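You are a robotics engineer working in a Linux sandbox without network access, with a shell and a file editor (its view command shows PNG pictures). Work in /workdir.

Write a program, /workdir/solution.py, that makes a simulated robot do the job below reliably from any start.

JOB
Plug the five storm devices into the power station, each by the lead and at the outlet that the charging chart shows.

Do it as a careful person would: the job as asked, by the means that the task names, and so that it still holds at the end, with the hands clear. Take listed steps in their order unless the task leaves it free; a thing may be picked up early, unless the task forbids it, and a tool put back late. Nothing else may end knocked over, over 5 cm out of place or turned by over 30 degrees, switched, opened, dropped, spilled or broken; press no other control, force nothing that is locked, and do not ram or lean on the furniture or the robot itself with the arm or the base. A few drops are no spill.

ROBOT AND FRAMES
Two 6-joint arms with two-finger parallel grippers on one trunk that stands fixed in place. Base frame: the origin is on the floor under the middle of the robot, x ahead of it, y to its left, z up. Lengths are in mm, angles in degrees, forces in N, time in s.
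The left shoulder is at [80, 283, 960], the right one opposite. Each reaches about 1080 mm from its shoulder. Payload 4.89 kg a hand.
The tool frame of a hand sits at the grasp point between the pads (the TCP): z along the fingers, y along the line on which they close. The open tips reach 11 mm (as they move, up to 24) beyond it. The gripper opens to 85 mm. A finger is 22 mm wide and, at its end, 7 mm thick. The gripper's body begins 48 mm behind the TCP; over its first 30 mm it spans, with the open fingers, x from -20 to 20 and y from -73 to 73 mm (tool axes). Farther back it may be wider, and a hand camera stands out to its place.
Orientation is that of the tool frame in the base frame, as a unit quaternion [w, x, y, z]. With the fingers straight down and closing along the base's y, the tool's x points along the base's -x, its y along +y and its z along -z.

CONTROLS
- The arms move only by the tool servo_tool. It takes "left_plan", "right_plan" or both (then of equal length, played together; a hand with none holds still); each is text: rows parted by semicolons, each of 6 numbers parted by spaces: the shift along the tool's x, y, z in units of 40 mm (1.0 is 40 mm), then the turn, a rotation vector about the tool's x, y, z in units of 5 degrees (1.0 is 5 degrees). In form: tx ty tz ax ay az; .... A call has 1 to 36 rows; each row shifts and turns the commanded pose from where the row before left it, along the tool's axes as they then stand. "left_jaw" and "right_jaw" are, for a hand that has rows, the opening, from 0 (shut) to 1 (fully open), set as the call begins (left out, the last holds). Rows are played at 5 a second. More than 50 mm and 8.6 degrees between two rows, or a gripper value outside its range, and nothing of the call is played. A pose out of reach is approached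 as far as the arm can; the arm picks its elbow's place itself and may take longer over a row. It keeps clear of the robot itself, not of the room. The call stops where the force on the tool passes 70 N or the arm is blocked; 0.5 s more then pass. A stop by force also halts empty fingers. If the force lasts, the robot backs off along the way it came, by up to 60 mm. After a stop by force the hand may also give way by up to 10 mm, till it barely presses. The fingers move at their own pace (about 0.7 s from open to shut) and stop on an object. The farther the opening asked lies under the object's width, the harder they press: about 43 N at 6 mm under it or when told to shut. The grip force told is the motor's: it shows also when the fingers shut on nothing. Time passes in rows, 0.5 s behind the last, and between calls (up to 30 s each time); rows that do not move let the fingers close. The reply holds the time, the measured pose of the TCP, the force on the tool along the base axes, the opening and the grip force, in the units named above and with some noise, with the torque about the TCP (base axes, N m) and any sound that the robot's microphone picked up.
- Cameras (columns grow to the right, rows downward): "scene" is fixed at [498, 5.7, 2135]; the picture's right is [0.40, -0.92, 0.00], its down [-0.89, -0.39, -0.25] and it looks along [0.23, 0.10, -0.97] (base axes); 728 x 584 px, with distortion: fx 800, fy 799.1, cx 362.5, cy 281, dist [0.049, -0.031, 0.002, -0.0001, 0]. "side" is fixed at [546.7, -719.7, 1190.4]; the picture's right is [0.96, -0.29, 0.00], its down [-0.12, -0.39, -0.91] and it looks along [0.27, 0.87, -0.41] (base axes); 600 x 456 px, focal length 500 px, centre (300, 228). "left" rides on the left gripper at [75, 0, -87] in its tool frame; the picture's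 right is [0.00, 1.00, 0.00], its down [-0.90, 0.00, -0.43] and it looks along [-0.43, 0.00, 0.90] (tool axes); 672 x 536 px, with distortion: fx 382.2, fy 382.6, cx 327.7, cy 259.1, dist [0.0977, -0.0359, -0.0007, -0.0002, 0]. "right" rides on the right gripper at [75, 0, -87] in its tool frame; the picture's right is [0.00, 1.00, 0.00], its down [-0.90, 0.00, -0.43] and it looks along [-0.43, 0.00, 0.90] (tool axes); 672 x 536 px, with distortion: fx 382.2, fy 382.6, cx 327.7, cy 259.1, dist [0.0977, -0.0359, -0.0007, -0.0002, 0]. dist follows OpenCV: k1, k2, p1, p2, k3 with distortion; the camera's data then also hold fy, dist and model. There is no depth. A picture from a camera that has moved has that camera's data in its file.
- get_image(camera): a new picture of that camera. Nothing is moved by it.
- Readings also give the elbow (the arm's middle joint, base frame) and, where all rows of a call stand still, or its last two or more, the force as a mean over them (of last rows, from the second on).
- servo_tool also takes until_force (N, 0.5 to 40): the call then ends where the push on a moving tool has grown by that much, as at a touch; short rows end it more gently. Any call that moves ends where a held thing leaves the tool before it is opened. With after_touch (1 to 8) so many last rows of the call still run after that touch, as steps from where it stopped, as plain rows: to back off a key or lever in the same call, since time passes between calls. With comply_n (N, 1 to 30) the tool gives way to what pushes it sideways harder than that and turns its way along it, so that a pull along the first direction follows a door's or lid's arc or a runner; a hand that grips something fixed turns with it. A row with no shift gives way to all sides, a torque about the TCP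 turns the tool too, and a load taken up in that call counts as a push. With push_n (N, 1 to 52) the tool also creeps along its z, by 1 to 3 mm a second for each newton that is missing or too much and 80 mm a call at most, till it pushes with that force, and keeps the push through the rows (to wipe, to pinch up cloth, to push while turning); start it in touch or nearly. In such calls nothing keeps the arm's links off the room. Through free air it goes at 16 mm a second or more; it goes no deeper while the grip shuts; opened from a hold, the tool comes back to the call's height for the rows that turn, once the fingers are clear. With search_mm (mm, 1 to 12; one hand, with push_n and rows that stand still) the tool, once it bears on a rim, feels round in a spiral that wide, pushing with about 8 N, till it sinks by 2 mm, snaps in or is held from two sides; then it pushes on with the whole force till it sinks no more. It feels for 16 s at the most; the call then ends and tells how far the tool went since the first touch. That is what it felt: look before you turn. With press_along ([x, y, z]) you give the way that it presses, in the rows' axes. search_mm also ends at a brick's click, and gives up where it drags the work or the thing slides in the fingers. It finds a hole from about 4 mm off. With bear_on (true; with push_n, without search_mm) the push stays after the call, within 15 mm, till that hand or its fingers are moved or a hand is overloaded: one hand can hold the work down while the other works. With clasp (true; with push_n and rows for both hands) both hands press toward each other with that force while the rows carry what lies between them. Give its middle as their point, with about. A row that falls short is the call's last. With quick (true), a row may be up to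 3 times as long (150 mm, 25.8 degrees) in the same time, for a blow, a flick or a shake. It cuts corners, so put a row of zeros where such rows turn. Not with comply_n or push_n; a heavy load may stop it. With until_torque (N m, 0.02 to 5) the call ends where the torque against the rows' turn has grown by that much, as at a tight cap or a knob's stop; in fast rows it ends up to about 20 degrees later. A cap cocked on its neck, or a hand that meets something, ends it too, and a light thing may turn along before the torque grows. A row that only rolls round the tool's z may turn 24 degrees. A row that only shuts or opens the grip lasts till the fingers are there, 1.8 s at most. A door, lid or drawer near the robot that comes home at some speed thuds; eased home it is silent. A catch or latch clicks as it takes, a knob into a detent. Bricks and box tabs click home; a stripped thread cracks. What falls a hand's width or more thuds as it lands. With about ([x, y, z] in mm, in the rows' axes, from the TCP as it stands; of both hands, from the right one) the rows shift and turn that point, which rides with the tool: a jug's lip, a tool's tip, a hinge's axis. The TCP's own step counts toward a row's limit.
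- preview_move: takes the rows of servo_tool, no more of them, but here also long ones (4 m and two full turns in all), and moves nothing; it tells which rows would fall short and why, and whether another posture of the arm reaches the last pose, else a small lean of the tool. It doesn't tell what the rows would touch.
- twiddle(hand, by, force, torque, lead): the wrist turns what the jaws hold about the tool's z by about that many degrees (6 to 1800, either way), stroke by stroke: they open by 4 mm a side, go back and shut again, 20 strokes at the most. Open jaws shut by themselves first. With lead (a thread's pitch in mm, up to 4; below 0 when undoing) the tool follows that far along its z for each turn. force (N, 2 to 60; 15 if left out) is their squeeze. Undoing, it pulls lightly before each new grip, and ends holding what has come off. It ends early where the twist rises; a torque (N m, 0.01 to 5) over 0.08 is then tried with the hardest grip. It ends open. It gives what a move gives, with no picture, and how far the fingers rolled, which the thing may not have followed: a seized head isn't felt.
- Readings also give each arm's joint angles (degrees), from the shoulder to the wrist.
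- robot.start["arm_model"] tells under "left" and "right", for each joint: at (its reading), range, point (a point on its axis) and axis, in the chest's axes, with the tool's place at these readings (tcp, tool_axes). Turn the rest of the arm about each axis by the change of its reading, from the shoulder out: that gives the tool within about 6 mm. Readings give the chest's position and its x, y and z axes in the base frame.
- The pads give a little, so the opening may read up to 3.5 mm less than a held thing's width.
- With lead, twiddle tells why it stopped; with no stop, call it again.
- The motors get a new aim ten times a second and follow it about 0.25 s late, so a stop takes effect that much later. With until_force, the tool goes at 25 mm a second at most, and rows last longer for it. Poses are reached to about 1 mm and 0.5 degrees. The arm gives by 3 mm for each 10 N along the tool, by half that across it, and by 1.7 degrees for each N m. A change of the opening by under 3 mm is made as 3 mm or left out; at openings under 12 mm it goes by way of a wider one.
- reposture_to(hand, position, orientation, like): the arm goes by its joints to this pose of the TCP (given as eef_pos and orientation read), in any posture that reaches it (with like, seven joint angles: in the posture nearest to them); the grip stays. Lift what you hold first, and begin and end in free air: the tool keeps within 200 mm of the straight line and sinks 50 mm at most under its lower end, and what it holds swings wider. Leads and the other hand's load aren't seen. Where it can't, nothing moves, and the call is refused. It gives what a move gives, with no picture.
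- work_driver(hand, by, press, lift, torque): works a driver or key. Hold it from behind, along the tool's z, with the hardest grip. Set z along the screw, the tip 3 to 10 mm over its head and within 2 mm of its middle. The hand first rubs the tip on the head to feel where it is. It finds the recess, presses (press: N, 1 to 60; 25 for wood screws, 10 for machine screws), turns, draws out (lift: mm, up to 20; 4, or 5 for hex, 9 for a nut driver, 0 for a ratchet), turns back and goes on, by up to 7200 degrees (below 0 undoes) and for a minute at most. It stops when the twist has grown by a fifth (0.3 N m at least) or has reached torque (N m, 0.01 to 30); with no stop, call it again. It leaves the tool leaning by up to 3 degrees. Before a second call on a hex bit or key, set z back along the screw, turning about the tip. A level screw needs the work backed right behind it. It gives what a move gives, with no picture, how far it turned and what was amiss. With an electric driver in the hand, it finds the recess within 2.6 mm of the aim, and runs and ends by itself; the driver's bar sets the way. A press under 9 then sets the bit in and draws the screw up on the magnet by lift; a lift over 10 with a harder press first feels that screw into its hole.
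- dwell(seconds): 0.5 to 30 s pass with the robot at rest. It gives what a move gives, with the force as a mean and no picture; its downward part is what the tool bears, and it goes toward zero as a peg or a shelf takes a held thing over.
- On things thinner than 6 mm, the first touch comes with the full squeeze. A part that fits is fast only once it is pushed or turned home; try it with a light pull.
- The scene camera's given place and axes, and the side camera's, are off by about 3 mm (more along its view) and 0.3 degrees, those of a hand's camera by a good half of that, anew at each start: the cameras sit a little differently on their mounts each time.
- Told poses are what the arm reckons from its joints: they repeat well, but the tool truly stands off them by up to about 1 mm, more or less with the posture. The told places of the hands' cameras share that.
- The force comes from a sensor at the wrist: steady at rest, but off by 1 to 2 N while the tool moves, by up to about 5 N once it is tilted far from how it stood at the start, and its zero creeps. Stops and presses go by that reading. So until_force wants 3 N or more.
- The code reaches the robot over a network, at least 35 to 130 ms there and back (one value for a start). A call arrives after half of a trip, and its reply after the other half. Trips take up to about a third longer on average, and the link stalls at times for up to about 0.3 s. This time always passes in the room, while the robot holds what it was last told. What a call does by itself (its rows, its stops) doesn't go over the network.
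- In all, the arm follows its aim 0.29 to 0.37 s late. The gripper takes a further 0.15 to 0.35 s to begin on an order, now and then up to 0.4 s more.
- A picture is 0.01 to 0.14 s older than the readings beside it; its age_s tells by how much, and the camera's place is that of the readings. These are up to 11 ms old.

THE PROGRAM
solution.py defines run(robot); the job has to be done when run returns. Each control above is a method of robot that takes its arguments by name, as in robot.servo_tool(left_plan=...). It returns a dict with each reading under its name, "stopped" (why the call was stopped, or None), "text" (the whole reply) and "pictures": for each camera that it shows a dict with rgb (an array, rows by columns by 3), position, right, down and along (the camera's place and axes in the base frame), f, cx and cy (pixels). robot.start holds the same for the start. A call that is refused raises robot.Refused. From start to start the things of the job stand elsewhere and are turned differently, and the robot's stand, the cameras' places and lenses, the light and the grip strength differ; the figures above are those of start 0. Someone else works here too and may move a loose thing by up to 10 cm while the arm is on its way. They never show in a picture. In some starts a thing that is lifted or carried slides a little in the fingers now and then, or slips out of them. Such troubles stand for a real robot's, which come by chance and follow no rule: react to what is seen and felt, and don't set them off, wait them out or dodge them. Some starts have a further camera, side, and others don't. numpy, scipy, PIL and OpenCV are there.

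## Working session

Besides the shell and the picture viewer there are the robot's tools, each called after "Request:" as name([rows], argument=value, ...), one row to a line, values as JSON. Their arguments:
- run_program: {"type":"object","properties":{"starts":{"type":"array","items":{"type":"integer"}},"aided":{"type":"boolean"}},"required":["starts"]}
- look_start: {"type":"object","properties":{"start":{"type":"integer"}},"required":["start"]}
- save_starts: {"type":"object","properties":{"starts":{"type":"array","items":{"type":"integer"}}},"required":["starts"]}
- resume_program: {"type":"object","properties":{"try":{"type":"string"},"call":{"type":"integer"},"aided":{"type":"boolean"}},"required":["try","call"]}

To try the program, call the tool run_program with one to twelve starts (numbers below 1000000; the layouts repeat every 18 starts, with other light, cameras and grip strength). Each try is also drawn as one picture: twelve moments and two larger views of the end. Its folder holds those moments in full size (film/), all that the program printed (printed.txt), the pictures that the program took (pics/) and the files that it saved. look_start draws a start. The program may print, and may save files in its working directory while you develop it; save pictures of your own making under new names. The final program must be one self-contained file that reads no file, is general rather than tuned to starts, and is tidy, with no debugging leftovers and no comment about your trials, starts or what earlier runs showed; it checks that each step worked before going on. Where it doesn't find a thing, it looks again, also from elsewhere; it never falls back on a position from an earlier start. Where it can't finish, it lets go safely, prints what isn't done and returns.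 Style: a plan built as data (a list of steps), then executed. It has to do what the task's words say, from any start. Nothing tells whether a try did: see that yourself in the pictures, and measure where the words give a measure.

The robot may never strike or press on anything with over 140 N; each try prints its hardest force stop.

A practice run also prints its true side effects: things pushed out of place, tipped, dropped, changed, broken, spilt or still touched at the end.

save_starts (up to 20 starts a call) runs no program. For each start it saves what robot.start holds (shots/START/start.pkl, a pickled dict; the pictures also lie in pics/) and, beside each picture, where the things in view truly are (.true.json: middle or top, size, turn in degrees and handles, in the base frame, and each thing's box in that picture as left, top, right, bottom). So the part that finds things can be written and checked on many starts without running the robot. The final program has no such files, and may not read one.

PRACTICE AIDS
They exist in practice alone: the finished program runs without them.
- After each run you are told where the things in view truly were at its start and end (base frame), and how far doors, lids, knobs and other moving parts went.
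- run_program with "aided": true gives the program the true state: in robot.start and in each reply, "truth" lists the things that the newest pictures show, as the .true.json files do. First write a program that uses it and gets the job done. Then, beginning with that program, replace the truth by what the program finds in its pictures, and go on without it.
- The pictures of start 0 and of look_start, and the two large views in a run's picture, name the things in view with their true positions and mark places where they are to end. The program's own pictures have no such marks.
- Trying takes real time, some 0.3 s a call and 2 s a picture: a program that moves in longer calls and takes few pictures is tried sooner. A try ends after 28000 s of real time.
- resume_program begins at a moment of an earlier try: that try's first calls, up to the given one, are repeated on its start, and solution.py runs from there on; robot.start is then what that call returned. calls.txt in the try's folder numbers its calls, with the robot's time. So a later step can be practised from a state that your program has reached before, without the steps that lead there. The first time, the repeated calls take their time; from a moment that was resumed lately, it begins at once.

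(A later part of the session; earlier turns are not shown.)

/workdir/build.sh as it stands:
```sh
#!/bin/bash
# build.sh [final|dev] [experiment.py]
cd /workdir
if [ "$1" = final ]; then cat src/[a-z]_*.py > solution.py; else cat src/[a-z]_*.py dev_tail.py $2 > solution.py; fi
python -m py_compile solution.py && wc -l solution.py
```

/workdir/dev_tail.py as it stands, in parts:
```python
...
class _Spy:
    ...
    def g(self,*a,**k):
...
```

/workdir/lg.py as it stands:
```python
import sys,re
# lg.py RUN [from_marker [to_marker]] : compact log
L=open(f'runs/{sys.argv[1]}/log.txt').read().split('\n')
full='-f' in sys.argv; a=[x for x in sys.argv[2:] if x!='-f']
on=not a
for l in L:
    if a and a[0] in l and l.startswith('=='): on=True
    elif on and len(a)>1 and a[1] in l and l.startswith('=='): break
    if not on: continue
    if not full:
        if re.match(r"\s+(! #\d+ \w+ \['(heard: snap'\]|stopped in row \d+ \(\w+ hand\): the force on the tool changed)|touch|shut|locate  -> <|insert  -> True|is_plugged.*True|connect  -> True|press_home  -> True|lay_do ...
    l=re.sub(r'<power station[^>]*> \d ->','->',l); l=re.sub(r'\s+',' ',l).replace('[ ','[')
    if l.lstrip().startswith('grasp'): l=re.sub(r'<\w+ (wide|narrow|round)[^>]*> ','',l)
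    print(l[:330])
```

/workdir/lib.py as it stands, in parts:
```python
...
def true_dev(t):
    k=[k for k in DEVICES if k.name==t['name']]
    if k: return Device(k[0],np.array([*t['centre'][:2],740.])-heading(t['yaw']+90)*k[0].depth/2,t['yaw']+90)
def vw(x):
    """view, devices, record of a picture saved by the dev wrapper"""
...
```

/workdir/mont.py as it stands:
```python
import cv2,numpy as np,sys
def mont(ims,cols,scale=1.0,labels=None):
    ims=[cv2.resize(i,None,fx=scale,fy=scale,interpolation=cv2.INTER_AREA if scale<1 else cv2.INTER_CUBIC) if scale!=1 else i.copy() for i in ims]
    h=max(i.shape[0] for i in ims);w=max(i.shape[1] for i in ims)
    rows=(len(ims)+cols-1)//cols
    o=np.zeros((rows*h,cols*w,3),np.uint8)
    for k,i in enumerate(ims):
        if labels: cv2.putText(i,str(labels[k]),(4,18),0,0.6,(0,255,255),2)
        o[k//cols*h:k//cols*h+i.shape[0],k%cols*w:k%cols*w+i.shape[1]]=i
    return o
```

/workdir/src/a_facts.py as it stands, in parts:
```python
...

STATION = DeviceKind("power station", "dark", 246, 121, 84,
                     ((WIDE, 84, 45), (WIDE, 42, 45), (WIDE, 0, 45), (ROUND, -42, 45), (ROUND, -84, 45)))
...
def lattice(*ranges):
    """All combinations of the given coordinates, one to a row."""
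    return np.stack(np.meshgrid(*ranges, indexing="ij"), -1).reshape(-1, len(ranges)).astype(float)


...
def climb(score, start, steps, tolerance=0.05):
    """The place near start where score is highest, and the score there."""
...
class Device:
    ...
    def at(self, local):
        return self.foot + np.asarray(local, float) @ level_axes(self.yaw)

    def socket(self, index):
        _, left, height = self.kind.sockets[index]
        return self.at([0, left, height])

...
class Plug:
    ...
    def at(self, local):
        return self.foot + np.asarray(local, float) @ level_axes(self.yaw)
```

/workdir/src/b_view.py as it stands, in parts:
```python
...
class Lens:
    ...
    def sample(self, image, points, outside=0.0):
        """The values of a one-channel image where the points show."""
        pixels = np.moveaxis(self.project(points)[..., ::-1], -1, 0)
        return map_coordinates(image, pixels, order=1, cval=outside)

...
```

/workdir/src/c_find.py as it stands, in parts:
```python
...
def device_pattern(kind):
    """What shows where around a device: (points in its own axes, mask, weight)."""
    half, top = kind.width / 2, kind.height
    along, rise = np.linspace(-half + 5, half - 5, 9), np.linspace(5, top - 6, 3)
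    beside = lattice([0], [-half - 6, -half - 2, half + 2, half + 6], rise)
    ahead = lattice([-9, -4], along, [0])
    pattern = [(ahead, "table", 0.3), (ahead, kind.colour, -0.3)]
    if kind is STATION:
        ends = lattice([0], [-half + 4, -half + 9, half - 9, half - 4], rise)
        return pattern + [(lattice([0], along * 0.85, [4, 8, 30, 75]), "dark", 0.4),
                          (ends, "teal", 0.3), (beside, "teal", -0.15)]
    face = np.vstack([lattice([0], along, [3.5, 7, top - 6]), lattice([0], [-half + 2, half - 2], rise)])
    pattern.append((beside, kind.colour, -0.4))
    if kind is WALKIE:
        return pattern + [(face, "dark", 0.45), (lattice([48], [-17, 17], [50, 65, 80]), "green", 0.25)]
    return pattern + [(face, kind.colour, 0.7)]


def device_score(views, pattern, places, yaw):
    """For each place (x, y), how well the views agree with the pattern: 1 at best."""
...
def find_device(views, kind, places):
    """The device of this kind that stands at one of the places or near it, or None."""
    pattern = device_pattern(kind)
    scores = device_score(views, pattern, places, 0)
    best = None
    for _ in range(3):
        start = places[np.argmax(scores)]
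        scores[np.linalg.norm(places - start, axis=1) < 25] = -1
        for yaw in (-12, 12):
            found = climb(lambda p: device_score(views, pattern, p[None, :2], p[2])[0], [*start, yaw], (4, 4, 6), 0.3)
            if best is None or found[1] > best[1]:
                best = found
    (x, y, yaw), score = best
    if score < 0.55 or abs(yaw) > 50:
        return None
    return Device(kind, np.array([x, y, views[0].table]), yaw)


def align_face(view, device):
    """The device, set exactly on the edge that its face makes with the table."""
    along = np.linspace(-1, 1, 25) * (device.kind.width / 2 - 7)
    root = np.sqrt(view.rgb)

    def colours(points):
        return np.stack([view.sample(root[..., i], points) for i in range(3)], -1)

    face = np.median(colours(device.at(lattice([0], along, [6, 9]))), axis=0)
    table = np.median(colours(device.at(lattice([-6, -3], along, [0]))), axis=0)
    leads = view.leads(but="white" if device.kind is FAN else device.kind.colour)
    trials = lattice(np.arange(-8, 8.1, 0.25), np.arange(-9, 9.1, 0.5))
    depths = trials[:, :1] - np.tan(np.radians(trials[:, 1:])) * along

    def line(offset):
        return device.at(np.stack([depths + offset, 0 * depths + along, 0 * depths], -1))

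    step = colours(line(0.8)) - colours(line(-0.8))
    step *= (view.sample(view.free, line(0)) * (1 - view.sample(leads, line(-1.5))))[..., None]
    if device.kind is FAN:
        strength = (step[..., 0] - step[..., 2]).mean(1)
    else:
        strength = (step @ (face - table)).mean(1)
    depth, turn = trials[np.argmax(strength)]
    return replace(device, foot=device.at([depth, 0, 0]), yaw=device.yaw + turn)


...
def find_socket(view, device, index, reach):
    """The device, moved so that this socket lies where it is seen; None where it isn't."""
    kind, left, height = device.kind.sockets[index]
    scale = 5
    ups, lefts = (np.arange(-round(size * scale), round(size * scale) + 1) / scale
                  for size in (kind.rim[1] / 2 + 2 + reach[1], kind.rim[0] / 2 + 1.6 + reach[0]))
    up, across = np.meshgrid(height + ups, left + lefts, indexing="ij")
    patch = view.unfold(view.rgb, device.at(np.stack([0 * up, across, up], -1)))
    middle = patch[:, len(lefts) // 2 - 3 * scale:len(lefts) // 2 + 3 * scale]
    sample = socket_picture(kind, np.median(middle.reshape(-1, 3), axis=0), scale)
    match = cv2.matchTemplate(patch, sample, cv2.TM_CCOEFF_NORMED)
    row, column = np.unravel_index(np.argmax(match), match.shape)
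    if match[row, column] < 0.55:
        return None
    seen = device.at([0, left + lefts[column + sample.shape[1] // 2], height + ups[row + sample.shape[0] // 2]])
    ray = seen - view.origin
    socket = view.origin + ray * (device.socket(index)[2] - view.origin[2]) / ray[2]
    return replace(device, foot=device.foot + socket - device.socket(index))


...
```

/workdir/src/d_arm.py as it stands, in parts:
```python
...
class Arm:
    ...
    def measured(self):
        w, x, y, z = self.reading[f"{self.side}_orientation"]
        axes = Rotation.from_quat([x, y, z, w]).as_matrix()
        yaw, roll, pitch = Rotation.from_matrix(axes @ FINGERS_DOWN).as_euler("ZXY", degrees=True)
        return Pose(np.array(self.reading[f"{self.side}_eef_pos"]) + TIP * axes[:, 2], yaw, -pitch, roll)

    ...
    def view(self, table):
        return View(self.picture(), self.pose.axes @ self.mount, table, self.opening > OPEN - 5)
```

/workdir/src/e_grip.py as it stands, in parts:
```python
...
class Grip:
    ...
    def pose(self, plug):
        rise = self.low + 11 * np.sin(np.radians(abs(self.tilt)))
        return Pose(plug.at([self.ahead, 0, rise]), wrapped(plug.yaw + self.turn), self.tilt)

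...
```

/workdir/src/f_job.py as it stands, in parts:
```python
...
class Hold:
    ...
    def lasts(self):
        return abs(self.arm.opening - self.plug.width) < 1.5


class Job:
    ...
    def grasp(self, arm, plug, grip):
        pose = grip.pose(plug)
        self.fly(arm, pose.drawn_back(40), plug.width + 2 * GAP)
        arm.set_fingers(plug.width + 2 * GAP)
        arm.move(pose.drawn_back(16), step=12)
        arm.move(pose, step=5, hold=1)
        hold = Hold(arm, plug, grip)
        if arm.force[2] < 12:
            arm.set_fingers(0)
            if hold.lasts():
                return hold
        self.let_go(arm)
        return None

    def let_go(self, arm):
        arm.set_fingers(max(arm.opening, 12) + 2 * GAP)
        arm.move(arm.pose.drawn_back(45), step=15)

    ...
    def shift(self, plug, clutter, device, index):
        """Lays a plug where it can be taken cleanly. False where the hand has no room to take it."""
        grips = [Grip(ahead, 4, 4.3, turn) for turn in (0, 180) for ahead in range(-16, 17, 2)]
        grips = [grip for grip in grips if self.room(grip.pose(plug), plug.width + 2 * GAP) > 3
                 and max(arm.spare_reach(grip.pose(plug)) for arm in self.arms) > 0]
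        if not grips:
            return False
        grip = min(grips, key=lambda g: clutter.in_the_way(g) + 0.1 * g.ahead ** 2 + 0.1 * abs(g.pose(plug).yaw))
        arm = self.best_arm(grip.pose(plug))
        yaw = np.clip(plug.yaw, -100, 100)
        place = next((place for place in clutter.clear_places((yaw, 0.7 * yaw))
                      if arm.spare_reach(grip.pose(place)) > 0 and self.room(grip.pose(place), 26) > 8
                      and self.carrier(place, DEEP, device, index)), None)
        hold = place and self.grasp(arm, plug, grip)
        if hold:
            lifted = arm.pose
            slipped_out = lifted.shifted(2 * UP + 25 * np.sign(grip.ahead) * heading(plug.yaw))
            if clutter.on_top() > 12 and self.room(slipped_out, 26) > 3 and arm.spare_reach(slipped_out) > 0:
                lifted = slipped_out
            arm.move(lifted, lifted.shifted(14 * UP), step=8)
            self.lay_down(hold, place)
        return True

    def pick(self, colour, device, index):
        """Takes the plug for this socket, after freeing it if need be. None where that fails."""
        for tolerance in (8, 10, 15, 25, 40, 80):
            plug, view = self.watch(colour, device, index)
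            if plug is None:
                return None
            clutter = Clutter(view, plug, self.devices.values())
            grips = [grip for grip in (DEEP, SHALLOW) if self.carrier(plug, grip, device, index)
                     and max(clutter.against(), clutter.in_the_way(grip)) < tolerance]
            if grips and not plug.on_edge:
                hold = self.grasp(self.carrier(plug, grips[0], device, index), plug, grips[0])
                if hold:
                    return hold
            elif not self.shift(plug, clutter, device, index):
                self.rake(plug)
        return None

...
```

View /workdir/v/a.png

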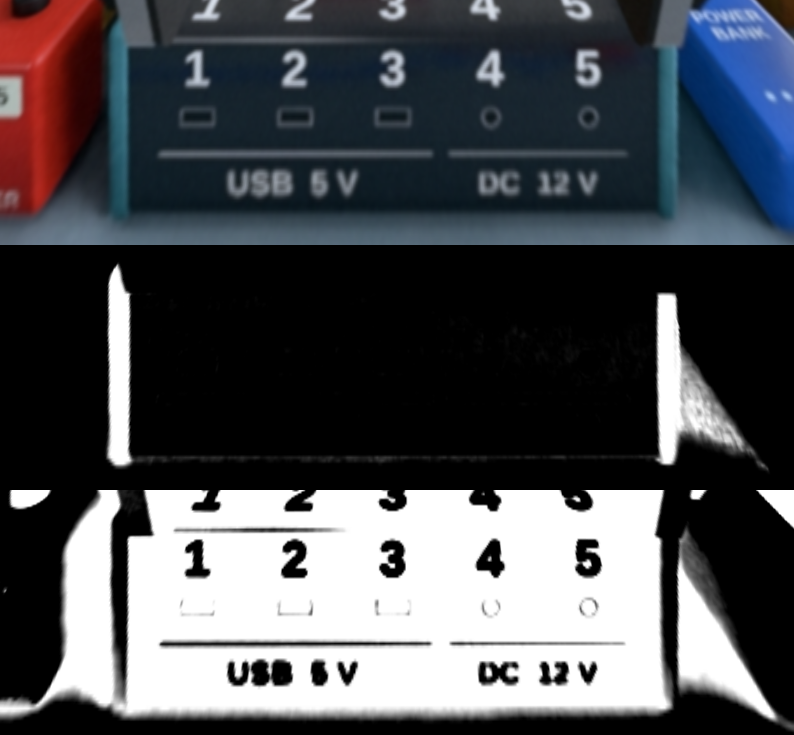

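```bash
cd /workdir && python - <<'E'
s=open('src/c_find.py').read()
s=s.replace('''        ends = lattice([0], [-half + 4, -half + 9, half - 9, half - 4], rise)
        return pattern + [(lattice([0], along * 0.85, [4, 8, 30, 75]), "dark", 0.4),
                          (ends, "teal", 0.3), (beside, "teal", -0.15)]
''','''        ends = lattice([-1], [-half + 2, -half + 5.5, half - 5.5, half - 2], rise)
        return pattern + [(lattice([0], along * 0.85, [4, 8, 34, 54]), "dark", 0.22),
                          (ends, "teal", 0.48), (beside, "teal", -0.15)]
''')
old=s[s.index("    best = None\n    for _ in range(3):"):s.index("    if score < 0.55 or")]
new='''    around = lattice(np.arange(-12, 13, 3), np.arange(-15, 16, 3))
    trials = []
    for _ in range(3):
        start = places[np.argmax(scores)]
        scores[np.linalg.norm(places - start, axis=1) < 22] = -1
        for yaw in (-24, -16, -9, -4, 0, 4, 9, 16, 24):
            near = device_score(views, pattern, start + around, yaw)
            trials.append((near.max(), *(start + around[np.argmax(near)]), yaw))
    (x, y, yaw), score = climb(lambda p: device_score(views, pattern, p[None, :2], p[2])[0],
                               max(trials)[1:], (2, 2, 3), 0.3)
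'''
s=s.replace(old,new)
s=s.replace('''def align_face(view, device):''','''def shows_an_end(view, station):
    """Whether one of the station's teal ends shows where it should: then its outlets are counted right."""
    ends = (station.at(lattice([-1], side * (STATION.width / 2 - np.arange(2, 7)), (15, 30, 45, 60))) for side in (1, -1))
    return max(view.sample(view.masks["teal"], end).mean() for end in ends) > 0.4


def align_face(view, device):''')
s=s.replace('''    return replace(device, foot=device.foot + socket - device.socket(index))
''','''    device = replace(device, foot=device.foot + socket - device.socket(index))
    return device if device.kind is not STATION or shows_an_end(view, device) else None
''')
open('src/c_find.py','w').write(s)
s=open('src/f_job.py').read()
s=s.replace('''            if hold.lasts():
                return hold
        self.let_go(arm)''','''            if hold.lasts():
                return replace(hold, grip=replace(grip, low=grip.low + arm.measured().tip[2] - pose.tip[2]))
        self.let_go(arm)''')
s=s.replace("+ 0.1 * g.ahead ** 2 + 0.1 * abs(g.pose(plug).yaw))","+ 0.1 * g.ahead ** 2 + 0.2 * max(abs(g.pose(plug).yaw), 100)\n                   + 0.05 * g.turn)")
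s=s.replace("for tolerance in (8, 10, 15, 25, 40, 80):","for tolerance in (15, 15, 20, 30, 50, 90):")
open('src/f_job.py','w').write(s)
E
cat > t_dev.py <<'E'
from lib import *
import sys
for run in sum((sorted(glob.glob(f'runs/{a}*')) for a in sys.argv[1:]),[]):
    s=''
    for x in sorted(glob.glob(run+'/p*_locate.pkl')):
        v,D,d=vw(x); k=min(D,key=lambda k:abs(D[k].foot[1]-v.origin[1])); t0=time.time()
        f=find_device([v],k,D[k].foot[:2]+lattice(np.arange(-120,81,6),np.arange(-110,111,6)))
        T=[true_dev(t) for t in d['truth'] or [] if t['name']==k.name]
        s+=f" |{k.name.split()[-1][:4]} "+('NONE' if f is None else f"{device_score([v],device_pattern(k),f.foot[None,:2],f.yaw)[0]:.2f} "+(f"{(f.foot-T[0].foot)[0]:.0f},{(f.foot-T[0].foot)[1]:.0f},{f.yaw-T[0].yaw:.0f}" if T else f"@{f.foot[1]:.0f}"))
    print(run[5:],s)
    s=''
    for x in sorted(glob.glob(run+'/p*_sight.pkl')):
        v,D,d=vw(x); k=min(D,key=lambda k:abs(D[k].foot[1]-v.origin[1])-k.width/2)
        i=min(range(len(k.sockets)),key=lambda i:abs(D[k].socket(i)[1]-v.origin[1]))
        f=find_socket(v,align_face(v,D[k]),i,(10,6)); T=[true_dev(t) for t in d['truth'] or [] if t['name']==k.name]
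        s+=f" |{k.name.split()[-1][:4]}{i+1} "+('NONE' if f is None else (f"{(f.foot-T[0].foot)[0]:.1f},{(f.foot-T[0].foot)[1]:.1f},{f.yaw-T[0].yaw:.1f}" if T else f"@{f.foot[1]:.0f}"))
    print('   ',s)
E
python t_dev.py 021; python t_survey.py | grep start
```

```text
021_start19  |fan 0.98 1,1,-1 |fan 0.98 1,1,-1 |radi 0.87 -1,-0,0 |radi 0.86 -0,0,-0 |stat 0.76 -1,-1,-0 |stat 0.78 1,-1,1 |bank 0.82 @-207 |bank 0.80 @-206 |sear 0.92 2,-1,1 |sear 0.95 1,-1,1 |walk 0.81 -2,1,1 |walk 0.80 -2,0,2 |stat 0.73 0,-1,-0 |stat 0.74 1,-1,-0 |stat 0.69 0,-3,1 |stat 0.71 0,-3,1 |stat 0.68 0,-3,1 |stat 0.71 1,-3,1 |stat 0.69 0,-2,0 |stat 0.68 1,-3,1
     |stat2 NONE |stat1 NONE |stat3 NONE |stat3 NONE |stat3 NONE |stat3 NONE |stat3 NONE |stat3 NONE |stat3 NONE |stat3 NONE |stat4 -0.7,-0.1,0.2 |stat5 -0.9,0.1,0.2 |bank1 -1.5,-0.2,0.2 |radi1 -1.2,0.4,-0.2 |walk1 -2.3,0.1,0.1 |fan1 -1.3,0.5,0.1 |sear1 -2.0,-0.2,0.6
021_start34  |fan 0.96 0,2,-0 |fan 0.94 -0,1,0 |radi 0.83 -1,1,0 |radi 0.84 -1,0,0 |stat 0.66 -4,-4,-0 |stat 0.67 -4,-4,-0 |bank 0.95 -2,-0,1 |bank 0.95 -3,-1,2 |sear 0.94 -1,-1,-0 |sear 0.93 -2,-1,-3 |walk 0.79 -5,-1,3 |walk 0.82 -3,1,1
     |stat2 -0.0,0.6,0.2 |stat1 0.7,0.7,0.7 |stat3 -1.5,-0.4,0.2 |stat4 -1.9,0.0,0.2 |stat5 -1.6,-0.1,0.2 |bank1 -2.7,0.1,-0.2 |radi1 -1.9,0.7,0.2 |walk1 -2.5,-0.0,0.3 |fan1 -1.9,0.9,0.5 |sear1 -3.2,-0.4,0.6
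start11  |0.81 e[ 3. -0.] -1 |0.70 e[ 1. -3.] 1 |0.81 e[-3. -3.] -0 |0.82 e[-0. -2.] 1 |0.82 [ 871. -290.] -1 |0.76 e[-3. -2.] 2
start14  |0.88 e[ 3. -2.] 2 |0.84 e[-0. -0.] -1 |0.92 e[ 1. -2.] 0 |0.88 e[-1. -2.] 1 |0.82 e[1. 2.] -3 |0.80 e[ 0. -1.] 5
start15  |0.95 e[ 3. -1.] 1 |0.78 e[1. 1.] -1 |0.90 [895. 125.] -3 |0.92 e[0. 0.] -2 |0.87 e[2. 1.] -2 |0.74 e[-2. -0.] 2
start17  |0.90 e[0. 1.] -1 |0.87 e[ 0. -2.] 1 |0.91 e[-1. -0.] -1 |0.84 e[-1. -1.] -0 |0.83 e[ 1. -2.] 0 |0.77 e[-3. -2.] 5
start30  |0.85 e[ 1. -1.] -0 |0.71 e[ 0. -1.] 1 |0.85 e[-3. -1.] -0 |0.83 e[-3. -1.] 1 |0.84 e[-1.  2.] -1 |0.74 e[-7. -2.] 1
start32  |0.90 e[ 2. -1.] 2 |0.81 e[-1. -2.] -0 |0.93 e[ 0. -2.] 0 |0.87 e[-0. -1.] 2 |0.86 e[1. 1.] -2 |0.79 e[-1. -0.] 2
start5  |0.86 e[ 2. -1.] 0 |0.72 e[ 1. -2.] 0 |0.78 e[-5. -3.] -2 |0.85 e[-1. -1.] 0 |0.83 [ 860. -295.] 2 |0.77 e[-3. -2.] 1
start9  |0.89 e[-1.  0.] -2 |0.69 e[-3. -0.] -0 |0.87 e[-3.  1.] -0 |0.75 [ 866. -202.] 3 |0.85 e[-1.  3.] -1 |0.80 e[-4.  1.] 3
```

```bash
cd /workdir && cat > t1.py <<'E'
from lib import *
for x in ['runs/021_start19/p014','runs/021_start34/p014','runs/021_start34/p021','runs/021_start34/p036']:
    v,D,d=vw(x); t=[true_dev(t) for t in d['truth'] if t['name']==STATION.name][0]
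    for side in (1,-1):
        print(x[-12:],side,' '.join(f"{v.sample(v.masks['teal'],t.at(lattice([-1],[side*u],[10,25,40,55]))).mean():.1f}" for u in range(110,131)))
E
python t1.py
```

```text
start19/p014 1 0.0 0.0 0.6 1.0 1.0 1.0 1.0 1.0 1.0 1.0 0.9 0.3 0.0 0.0 0.0 0.0 0.0 0.0 0.0 0.0 0.0
start19/p014 -1 0.0 0.0 0.0 0.5 0.9 1.0 1.0 1.0 1.0 1.0 1.0 0.9 0.7 0.4 0.4 0.4 0.4 0.4 0.3 0.4 0.3
start34/p014 1 0.0 0.0 0.1 0.7 1.0 1.0 1.0 1.0 1.0 1.0 1.0 1.0 0.6 0.1 0.0 0.0 0.0 0.0 0.0 0.0 0.0
start34/p014 -1 0.0 0.0 0.1 0.6 0.9 1.0 1.0 1.0 1.0 1.0 1.0 0.6 0.1 0.0 0.0 0.0 0.0 0.0 0.0 0.0 0.0
start34/p021 1 0.2 0.1 0.1 0.3 1.0 1.0 1.0 1.0 1.0 1.0 1.0 1.0 0.6 0.2 0.2 0.2 0.2 0.1 0.0 0.0 0.0
start34/p021 -1 1.0 1.0 1.0 1.0 1.0 0.8 0.7 0.3 0.2 0.2 0.2 0.2 0.2 0.2 0.2 0.2 0.2 0.1 0.0 0.0 0.0
start34/p036 1 0.1 0.1 0.5 0.5 0.5 0.5 0.7 0.8 0.8 0.7 0.0 0.0 0.0 0.0 0.0 0.0 0.0 0.0 0.0 0.0 0.0
start34/p036 -1 0.2 0.1 0.2 0.8 1.0 1.0 1.0 1.0 1.0 1.0 1.0 0.6 0.1 0.1 0.1 0.2 0.2 0.2 0.2 0.1 0.1
```

```bash
cd /workdir && sed -i 's/"dark", 246, 121, 84/"dark", 242, 121, 84/' src/a_facts.py && sed -i 's/\[-half + 2, -half + 5.5, half - 5.5, half - 2\]/[-half + 2, -half + 6, half - 6, half - 2]/' src/c_find.py && python t_dev.py 021 | grep -o "stat [^|]*" | tr '\n' '|'; ./build.sh dev
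```

```text
stat 0.80 -1,-0,0 |stat 0.80 0,-1,0 |stat 0.80 -0,-1,0 |stat 0.81 0,-1,1 |stat 0.74 -0,-2,1 |stat 0.75 -0,-2,1 |stat 0.74 -0,-2,1 |stat 0.75 0,-2,1 |stat 0.74 -0,-1,0 |stat 0.72 0,-1,1|stat 0.73 -3,0,-0 |stat 0.74 -3,1,-1 |1173 solution.py
```

Request:
run_program(starts=[20,21,23,27,29,33], aided=true)

```text
start 20: the program ran to its end; ended at 1259 s after 722 calls; force stops 0; side effects: none; picture: runs/022_start20/film.png
truly, at the start (base frame, mm): red lead middle [752.0, 116.0, 742.0]; red wide plug middle [795.0, -119.0, 747.0], turned -175.0 degrees; red narrow plug middle [704.0, 351.0, 745.0], turned 10.0 degrees; blue lead middle [803.0, -60.0, 742.0]; blue wide plug middle [813.0, 212.0, 745.0], turned -2.0 degrees; blue narrow plug middle [772.0, -326.0, 746.0], turned 159.0 degrees; green lead middle [780.0, -218.0, 742.0]; green wide plug middle [780.0, 81.0, 748.0], turned -7.0 degrees; green narrow plug middle [815.0, -515.0, 745.0], turned -175.0 degrees; white lead middle [703.0, -13.0, 743.0]; white round plug middle [637.0, -305.0, 746.0], turned 166.0 degrees; white round plug middle [759.0, 279.0, 746.0], turned -1.0 degrees; orange lead middle [656.0, -182.0, 742.0]; orange round plug middle [628.0, 37.0, 746.0], turned 8.0 degrees; orange round plug middle [690.0, -399.0, 746.0], turned -179.0 degrees; weather radio middle [876.0, 173.0, 810.0], turned -97.0 degrees
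truly, at the end (base frame, mm): red lead middle [745.0, 126.0, 755.0]; red wide plug middle [856.0, 52.0, 786.0], turned -87.0 degrees; red narrow plug middle [857.0, 141.0, 769.0], turned -83.0 degrees; blue lead middle [716.0, -131.0, 750.0]; blue wide plug middle [856.0, 12.0, 786.0], turned -94.0 degrees; blue narrow plug middle [702.0, -387.0, 745.0], turned -173.0 degrees; green lead middle [723.0, -213.0, 749.0]; green wide plug middle [856.0, -31.0, 786.0], turned -91.0 degrees; green narrow plug middle [811.0, -462.0, 745.0], turned -147.0 degrees; white lead middle [736.0, 123.0, 752.0]; white round plug middle [856.0, -73.0, 786.0], turned -90.0 degrees; white round plug middle [854.0, 333.0, 764.0], turned -90.0 degrees; orange lead middle [743.0, -200.0, 758.0]; orange round plug middle [856.0, -115.0, 786.0], turned -90.0 degrees; orange round plug middle [854.0, -286.0, 766.0], turned -92.0 degrees
Not done: plug the blue lead into the power bank.
Not done: plug the green lead into the walkie-talkie.
connected 1111101011 {'shift': '1111', 'grasp': '11111111111111111111111', 'press_home': '1011110000001000011', 'survey': '1'} t 1259.3 pics 92 wall 2082

start 21: the program ran to its end; ended at 799 s after 446 calls; force stops 0; side effects: none; picture: runs/022_start21/film.png
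truly, at the start (base frame, mm): red lead middle [792.0, 118.0, 742.0]; red wide plug middle [772.0, -122.0, 745.0], turned 178.0 degrees; red narrow plug middle [807.0, 358.0, 745.0], turned -1.0 degrees; blue lead middle [809.0, 0.0, 742.0]; blue wide plug middle [833.0, 270.0, 745.0], turned -10.0 degrees; blue narrow plug middle [801.0, -270.0, 745.0], turned 180.0 degrees; green lead middle [717.0, -41.0, 743.0]; green wide plug middle [652.0, 253.0, 745.0], turned 12.0 degrees; green narrow plug middle [782.0, -334.0, 745.0], turned -168.0 degrees; white lead middle [727.0, -21.0, 742.0]; white round plug middle [723.0, -311.0, 746.0], turned -158.0 degrees; white round plug middle [725.0, 276.0, 746.0], turned -2.0 degrees; orange lead middle [650.0, -207.0, 742.0]; orange round plug middle [635.0, 15.0, 746.0], turned 4.0 degrees; orange round plug middle [666.0, -428.0, 746.0], turned -176.0 degrees; battery fan middle [906.0, 337.0, 821.0], turned -89.0 degrees
truly, at the end (base frame, mm): red lead middle [734.0, 127.0, 754.0]; red wide plug middle [856.0, 64.0, 786.0], turned -88.0 degrees; red narrow plug middle [854.0, 171.0, 770.0], turned -92.0 degrees; blue lead middle [729.0, -92.0, 751.0]; blue wide plug middle [856.0, 24.0, 786.0], turned -94.0 degrees; blue narrow plug middle [853.0, -192.0, 762.0], turned -89.0 degrees; green lead middle [730.0, -176.0, 752.0]; green wide plug middle [856.0, -19.0, 786.0], turned -91.0 degrees; green narrow plug middle [854.0, -380.0, 763.0], turned -93.0 degrees; white lead middle [738.0, 124.0, 755.0]; white round plug middle [856.0, -62.0, 786.0], turned -89.0 degrees; white round plug middle [855.0, 336.0, 764.0], turned -90.0 degrees; orange lead middle [746.0, -200.0, 758.0]; orange round plug middle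 [857.0, -104.0, 786.0], turned -90.0 degrees; orange round plug middle [856.0, -298.0, 766.0], turned -91.0 degrees
connected 1111111111 {'rake': '0', 'shift': '01111', 'grasp': '11111111111111', 'press_home': '1111111111', 'survey': '11'} t 798.8 pics 71 wall 1148

start 23: the program ran to its end; ended at 933 s after 505 calls; force stops 0; side effects: none; picture: runs/022_start23/film.png
truly, at the start (base frame, mm): red lead middle [789.0, 124.0, 742.0]; red wide plug middle [779.0, -118.0, 745.0], turned 178.0 degrees; red narrow plug middle [799.0, 364.0, 745.0], turned -2.0 degrees; blue lead middle [822.0, -136.0, 742.0]; blue wide plug middle [828.0, 135.0, 745.0], turned -1.0 degrees; blue narrow plug middle [816.0, -406.0, 745.0], turned 179.0 degrees; green lead middle [731.0, -126.0, 742.0]; green wide plug middle [706.0, 171.0, 745.0], turned 7.0 degrees; green narrow plug middle [769.0, -422.0, 745.0], turned -174.0 degrees; white lead middle [748.0, -48.0, 743.0]; white round plug middle [724.0, -348.0, 746.0], turned 175.0 degrees; white round plug middle [770.0, 253.0, 746.0], turned -4.0 degrees; orange lead middle [662.0, -228.0, 742.0]; orange round plug middle [638.0, -7.0, 746.0], turned 6.0 degrees; orange round plug middle [687.0, -448.0, 746.0], turned -174.0 degrees; walkie-talkie middle [896.0, -389.0, 823.0], turned -93.0 degrees
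truly, at the end (base frame, mm): red lead middle [716.0, 144.0, 751.0]; red wide plug middle [856.0, 54.0, 786.0], turned -88.0 degrees; red narrow plug middle [797.0, 297.0, 746.0], turned -54.0 degrees; blue lead middle [730.0, -120.0, 751.0]; blue wide plug middle [856.0, 13.0, 785.0], turned -91.0 degrees; blue narrow plug middle [855.0, -205.0, 762.0], turned -88.0 degrees; green lead middle [723.0, -201.0, 753.0]; green wide plug middle [855.0, -29.0, 786.0], turned -91.0 degrees; green narrow plug middle [854.0, -387.0, 763.0], turned -92.0 degrees; white lead middle [735.0, 126.0, 752.0]; white round plug middle [855.0, -72.0, 786.0], turned -90.0 degrees; white round plug middle [853.0, 341.0, 764.0], turned -84.0 degrees; orange lead middle [744.0, -201.0, 758.0]; orange round plug middle [856.0, -113.0, 786.0], turned -90.0 degrees; orange round plug middle [856.0, -291.0, 766.0], turned -91.0 degrees
Not done: plug the red lead into the weather radio.
connected 1111110111 {'rake': '0', 'shift': '0111', 'grasp': '1111111111111111', 'press_home': '1111110000111', 'survey': '1'} t 932.7 pics 74 wall 1368

start 27: the program ran to its end; ended at 1842 s after 1003 calls; force stops 0; side effects: none; picture: runs/022_start27/film.png
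truly, at the start (base frame, mm): red lead middle [815.0, 150.0, 742.0]; red wide plug middle [769.0, -80.0, 746.0], turned 151.0 degrees; red narrow plug middle [834.0, 388.0, 745.0], turned -7.0 degrees; blue lead middle [770.0, -54.0, 743.0]; blue wide plug middle [834.0, 209.0, 746.0], turned -12.0 degrees; blue narrow plug middle [723.0, -318.0, 745.0], turned 168.0 degrees; green lead middle [802.0, -194.0, 742.0]; green wide plug middle [771.0, 105.0, 745.0], turned 0.0 degrees; green narrow plug middle [836.0, -493.0, 745.0], turned -174.0 degrees; white lead middle [706.0, 126.0, 742.0]; white round plug middle [718.0, -176.0, 746.0], turned -178.0 degrees; white round plug middle [695.0, 428.0, 746.0], turned 2.0 degrees; orange lead middle [646.0, -134.0, 742.0]; orange round plug middle [613.0, 85.0, 746.0], turned 9.0 degrees; orange round plug middle [680.0, -353.0, 746.0], turned -171.0 degrees; searchlight middle [899.0, -286.0, 794.0], turned -80.0 degrees
truly, at the end (base frame, mm): red lead middle [739.0, 96.0, 755.0]; red wide plug middle [856.0, 51.0, 786.0], turned -87.0 degrees; red narrow plug middle [856.0, 152.0, 769.0], turned -87.0 degrees; blue lead middle [705.0, -129.0, 758.0]; blue wide plug middle [856.0, 10.0, 786.0], turned -92.0 degrees; blue narrow plug middle [641.0, -363.0, 753.0], turned -176.0 degrees; green lead middle [731.0, -212.0, 751.0]; green wide plug middle [856.0, -32.0, 786.0], turned -90.0 degrees; green narrow plug middle [855.0, -393.0, 763.0], turned -90.0 degrees; white lead middle [735.0, 130.0, 754.0]; white round plug middle [856.0, -74.0, 786.0], turned -90.0 degrees; white round plug middle [855.0, 335.0, 764.0], turned -90.0 degrees; orange lead middle [743.0, -203.0, 758.0]; orange round plug middle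 [857.0, -116.0, 786.0], turned -90.0 degrees; orange round plug middle [853.0, -292.0, 765.0], turned -85.0 degrees
Not done: plug the blue lead into the power bank.
connected 1111101111 {'rake': '00', 'shift': '0011111111111111111111111', 'grasp': '111111111111111111100000011111111111111111111', 'press_home': '0001111100100111', 'survey': '11'} t 1842.1 pics 120 wall 2755

start 29: the program ran to its end; ended at 1417 s after 776 calls; force stops 5, the hardest at 77 N; side effects: none; picture: runs/022_start29/film.png
truly, at the start (base frame, mm): red lead middle [781.0, 174.0, 743.0]; red wide plug middle [774.0, -67.0, 747.0], turned 177.0 degrees; red narrow plug middle [783.0, 415.0, 745.0], turned 0.0 degrees; blue lead middle [748.0, -26.0, 742.0]; blue wide plug middle [696.0, 240.0, 746.0], turned 14.0 degrees; blue narrow plug middle [798.0, -292.0, 745.0], turned -169.0 degrees; green lead middle [809.0, -235.0, 742.0]; green wide plug middle [764.0, 63.0, 745.0], turned 9.0 degrees; green narrow plug middle [856.0, -531.0, 745.0], turned -171.0 degrees; white lead middle [693.0, 62.0, 743.0]; white round plug middle [665.0, -238.0, 746.0], turned 176.0 degrees; white round plug middle [720.0, 363.0, 746.0], turned -5.0 degrees; orange lead middle [681.0, -189.0, 742.0]; orange round plug middle [647.0, 30.0, 746.0], turned 9.0 degrees; orange round plug middle [717.0, -408.0, 746.0], turned -171.0 degrees; power bank middle [895.0, -202.0, 758.0], turned -95.0 degrees
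truly, at the end (base frame, mm): red lead middle [740.0, 128.0, 752.0]; red wide plug middle [832.0, 90.0, 745.0], turned -58.0 degrees; red narrow plug middle [854.0, 172.0, 769.0], turned -91.0 degrees; blue lead middle [705.0, -55.0, 752.0]; blue wide plug middle [855.0, 33.0, 785.0], turned -90.0 degrees; blue narrow plug middle [778.0, -243.0, 745.0], turned -123.0 degrees; green lead middle [795.0, -222.0, 745.0]; green wide plug middle [854.0, 49.0, 745.0], turned -11.0 degrees; green narrow plug middle [854.0, -368.0, 763.0], turned -89.0 degrees; white lead middle [712.0, 101.0, 748.0]; white round plug middle [660.0, -193.0, 746.0], turned 176.0 degrees; white round plug middle [857.0, 331.0, 764.0], turned -90.0 degrees; orange lead middle [704.0, -186.0, 746.0]; orange round plug middle [649.0, 14.0, 746.0], turned 9.0 degrees; orange round plug middle [854.0, -287.0, 766.0], turned -90.0 degrees
Not done: plug the green lead into outlet 3.
Not done: plug the white lead into outlet 4.
Not done: plug the orange lead into outlet 5.
Not done: plug the blue lead into the power bank.
connected 1100001111 {'rake': '00', 'shift': '11100', 'grasp': '111111000111111111', 'press_home': '101000011011', 'survey': '11111'} t 1417.0 pics 143 wall 1774

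start 33: the program ran to its end; ended at 1267 s after 679 calls; force stops 0; side effects: none; picture: runs/022_start33/film.png
truly, at the start (base frame, mm): red lead middle [843.0, 299.0, 742.0]; red wide plug middle [832.0, 58.0, 745.0], turned 178.0 degrees; red narrow plug middle [853.0, 539.0, 745.0], turned -2.0 degrees; blue lead middle [870.0, 59.0, 742.0]; blue wide plug middle [872.0, 330.0, 745.0], turned 0.0 degrees; blue narrow plug middle [870.0, -211.0, 745.0], turned 180.0 degrees; green lead middle [803.0, 88.0, 742.0]; green wide plug middle [797.0, 389.0, 745.0], turned 1.0 degrees; green narrow plug middle [812.0, -212.0, 745.0], turned -179.0 degrees; white lead middle [705.0, 146.0, 743.0]; white round plug middle [678.0, -153.0, 746.0], turned 173.0 degrees; white round plug middle [749.0, 442.0, 746.0], turned -7.0 degrees; orange lead middle [741.0, 90.0, 742.0]; orange round plug middle [705.0, 308.0, 746.0], turned 4.0 degrees; orange round plug middle [774.0, -129.0, 746.0], turned -171.0 degrees; searchlight middle [934.0, -138.0, 794.0], turned -85.0 degrees
truly, at the end (base frame, mm): red lead middle [789.0, 271.0, 755.0]; red wide plug middle [906.0, 206.0, 786.0], turned -89.0 degrees; red narrow plug middle [905.0, 299.0, 770.0], turned -90.0 degrees; blue lead middle [796.0, 30.0, 743.0]; blue wide plug middle [894.0, 273.0, 745.0], turned -3.0 degrees; blue narrow plug middle [739.0, -200.0, 746.0], turned -136.0 degrees; green lead middle [778.0, -48.0, 751.0]; green wide plug middle [906.0, 123.0, 786.0], turned -91.0 degrees; green narrow plug middle [905.0, -226.0, 763.0], turned -90.0 degrees; white lead middle [782.0, 277.0, 752.0]; white round plug middle [906.0, 80.0, 786.0], turned -90.0 degrees; white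 round plug middle [906.0, 476.0, 763.0], turned -90.0 degrees; orange lead middle [795.0, -41.0, 757.0]; orange round plug middle [906.0, 39.0, 785.0], turned -91.0 degrees; orange round plug middle [906.0, -140.0, 766.0], turned -90.0 degrees
Not done: seat the power bank.
Not done: plug the blue lead into outlet 2.
Not done: plug the blue lead into the power bank.
connected 0111101111 {'shift': '11111', 'grasp': '11111111111111111', 'press_home': '000011111111', 'survey': '1'} t 1266.9 pics 98 wall 1768
```

```bash
cd /workdir && python - <<'E'
s=open('lg.py').read()
s=s.replace("    print(l[:330])","""    if re.match(r' ?\\d+\\.\\d\\(',l):
        P=re.findall(r'(\\d+\\.\\d)\\((-?\\d+),(-?\\d+),(-?\\d+)\\)(\\*?)',l)
        if P[-1][4] and not full: l=f' OK peak {max(-int(p[1]) for p in P)} touch {next((p[0] for p in P if int(p[1])<-3),0)} end '+'{}({},{},{})'.format(*P[-1][:4])
        else: l=' '+' '.join('{}({},{},{}){}'.format(*p) for p in P if int(p[1])<-1 and (full or P.index(p)%2==len(P)%2-1 or p is P[-1] or P.index(p)%2==1))
    if not full and re.match(r' ?(press_home|insert|connect) -> ',l): continue
    if not full and l.startswith(' <'): continue
    print(l[:330])""")
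open('lg.py','w').write(s)
E
python lg.py 022_start20 | head -75
```

```text
 feel_table -> True [#11 p3]
 table 740.5 [-0.4 0.1 1. ] [array([2.6, -0. , -2.5]), array([-0.1, 0.2, -0.8])]
 survey -> True [#23 p8]
== blue power station 1 #85 t 152.9
 watch -> <blue wide [813.1 212. ] 87 fit 0.84> [#90 p22]
 grasp left grip(-4,8,4.3,0.0) -> <hold left open 17.9 F [0.1 0.1 0.4]> [#96 p22]
 OK peak 15 touch 845.9 end 851.6(-11,1,3)
== red power station 0 #113 t 199.6
 watch -> <red wide [795.4 -120.5] -84 fit 0.85> [#117 p26]
 grasp right grip(12,4,4.3,0) -> <hold right open 18.7 F [0.5 -0.4 -0.3]> [#124 p26]
 shift <red wide [795.4 -120.5] -84 fit 0.85> <clutter top 0 against 31 deep 173 shallow 81> -> True [#129 p26]
 watch -> <red wide [745.2 -122.5] -86 fit 0.85> [#133 p27]
 grasp left grip(-4,15,1.0,0.0) -> <hold left open 17.9 F [-0.7 -0.3 1.1]> [#139 p27]
 843.4(-4,2,2) 843.3(-9,2,2) 843.4(-17,2,4) 843.4(-21,3,5) 843.7(-30,5,7) 843.6(-34,6,8) 843.6(-39,7,8) 844.0(-46,8,8)
 watch -> <red wide [744.4 -122.4] -59 fit 0.89> [#163 p30]
 grasp left grip(-4,8,4.3,0.0) -> <hold left open 19.2 F [-1.1 0.3 2.1]> [#169 p30]
 OK peak 30 touch 844.4 end 851.5(-16,2,3)
== green power station 2 #187 t 336.5
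 watch -> <green wide [711.1 76.1] 99 fit 0.82> [#194 p35]
 grasp left grip(12,4,4.3,0) -> <hold left open 17.9 F [-0.6 -0.2 1.9]> [#201 p35]
 shift <green wide [711.1 76.1] 99 fit 0.82> <clutter top 0 against 37 deep 201 shallow 88> -> True [#206 p35]
 watch -> <green wide [665.6 91.8] 101 fit 0.86> [#210 p36]
 grasp right grip(-4,15,1.0,0.0) -> <hold right open 17.9 F [-0.3 -0.1 0.2]> [#216 p36]
 OK peak 19 touch 843.2 end 850.4(-13,-3,3)
== white power station 3 #233 t 426.2
 watch -> <white round [637.5 -305.5] -105 fit 0.71> [#237 p40]
 grasp right grip(-4,15,1.0,0.0) -> <hold right open 12.0 F [0.7 0. -1.3]> [#243 p40]
 OK peak 13 touch 846.9 end 853.8(-13,-3,4)
== orange power station 4 #263 t 472.9
 watch -> <orange round [628.3 37.3] 96 fit 0.69> [#267 p44]
 grasp left grip(4,4,4.3,0) -> <hold left open 12.0 F [1.6 0.4 3.7]> [#274 p44]
 shift <orange round [628.3 37.3] 96 fit 0.69> <clutter top 0 against 2 deep 74 shallow 21> -> True [#279 p44]
 watch -> <orange round [627.9 82. ] 96 fit 0.68> [#283 p45]
 grasp right grip(-4,8,4.3,0.0) -> <hold right open 12.0 F [0.1 -0.5 0.5]> [#289 p45]
 OK peak 20 touch 843.4 end 850.2(-16,-4,1)
== blue power bank 0 #307 t 554.8
 watch -> <blue narrow [771.7 -320.5] -67 fit 0.80> [#312 p49]
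 grasp right grip(0,4,4.3,0) -> <hold right open 14.0 F [0.2 -0.5 -0.6]> [#318 p49]
 shift <blue narrow [771.7 -320.5] -67 fit 0.80> <clutter top 0 against 61 deep 96 shallow 91> <power bank [868.9 -201.7] -0.1> 0 -> True [#323 p49]
 watch -> <blue narrow [742.1 -335.5] -66 fit 0.82> [#326 p50]
 grasp right grip(-4,15,1.0,0.0) -> <hold right open 14.0 F [-0.3 -1. 1.8]> [#332 p50]
 846.0(-5,-1,0) 845.9(-20,-2,3) 846.1(-30,-5,5) 846.1(-42,-4,8)
 watch -> <blue narrow [743.7 -338.7] -48 fit 0.79> [#356 p53]
 grasp right grip(-4,15,1.0,0.0) -> <hold right open 14.0 F [-0.7 -1. 0. ]> [#362 p53]
 845.5(-8,-2,1) 845.4(-22,-4,3) 845.1(-32,-3,5) 845.2(-44,-5,7)
 watch -> <blue narrow [744.2 -340.7] -42 fit 0.77> [#386 p56]
 grasp right grip(-4,15,1.0,0.0) -> <hold right open 14.0 F [-1.3 -0.4 2.2]> [#392 p56]
 844.5(-2,-1,-0) 846.0(-10,-2,-1) 846.0(-20,-2,2) 846.1(-33,-4,4) 846.2(-46,-5,7)
 watch -> <blue narrow [744.6 -341.4] -39 fit 0.78> [#416 p59]
 grasp right grip(-4,15,1.0,0.0) -> <hold right open 14.0 F [-0.1 -1.1 2.1]> [#422 p59]
 841.4(-2,-1,-0) 845.5(-2,-1,-1) 846.8(-5,-2,-0) 846.9(-11,-2,1) 846.8(-18,-3,2) 846.8(-24,-3,3) 846.8(-28,-3,4) 846.8(-35,-5,6) 846.7(-40,-5,6) 846.8(-46,-4,7)
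== red weather radio 0 #441 t 782.5
 watch -> <red narrow [707.5 336.7] 101 fit 0.84> [#447 p62]
 grasp left grip(-4,15,1.0,0.0) -> <hold left open 14.0 F [0.1 -0.3 2.1]> [#453 p62]
 847.9(-4,-1,1) 848.1(-10,-2,3) 848.8(-13,-4,3) 849.2(-20,-5,3) 849.4(-22,-7,4) 850.1(-26,-9,4) 850.6(-30,-11,5) 851.5(-34,-13,5) 852.5(-36,-18,6) 852.8(-38,-18,6) 854.2(-41,-22,7)
 watch -> <red narrow [706.9 341.6] 74 fit 0.83> [#481 p65]
 grasp left grip(-4,15,1.0,0.0) -> <hold left open 14.0 F [0. 0.1 1.7]> [#487 p65]
 849.3(-8,-2,1) 849.3(-11,-3,2) 849.5(-15,-4,3) 850.4(-20,-6,4) 850.5(-23,-9,3) 851.6(-28,-12,5) 852.1(-31,-14,6) 852.4(-35,-16,6) 852.9(-39,-19,8)
 watch -> <red narrow [704.5 343. ] 64 fit 0.83> [#513 p68]
 grasp left grip(-4,15,1.0,0.0) -> <hold left open 14.0 F [0.1 0.5 1.8]> [#519 p68]
 OK peak 15 touch 851.5 end 857.2(-12,-7,5)
== green walkie-talkie 0 #537 t 949.6
 watch -> <green narrow [807.5 -458.9] -83 fit 0.86> [#545 p73]
 grasp right grip(-4,15,1.0,0.0) -> <hold right open 14.0 F [-0.1 -0.8 1.8]> [#551 p73]
 843.6(-2,-1,-1) 845.2(-10,-1,0) 845.9(-21,-4,2) 845.8(-31,-2,4) 846.2(-45,-2,7)
 watch -> <green narrow [809.6 -459.8] -74 fit 0.86> [#575 p76]
 grasp right grip(-4,15,1.0,0.0) -> <hold right open 14.0 F [-0.4 -0.7 1.8]> [#581 p76]
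 846.2(-9,-2,1) 846.1(-23,-2,3) 846.3(-33,-1,5) 846.2(-45,-3,7)
 watch -> <green narrow [810.5 -461. ] -66 fit 0.85> [#605 p79]
 grasp right grip(-4,15,1.0,0.0) -> <hold right open 14.0 F [-1.6 -1.5 2.1]> [#611 p79]
 845.1(-2,-1,-0) 845.8(-12,-1,1) 845.8(-24,-3,2) 846.2(-34,-2,5) 846.2(-46,-3,7)
 watch -> <green narrow [811.3 -461.8] -61 fit 0.86> [#635 p82]
 grasp right grip(-4,15,1.0,0.0) -> <hold right open 14.0 F [-1.6 -0.7 3.1]> [#641 p82]
 844.4(-2,-1,-1) 846.5(-11,-1,1) 846.4(-22,-1,3) 846.4(-34,-1,6) 846.5(-46,-3,7)
== white battery fan 0 #659 t 1158.8
```

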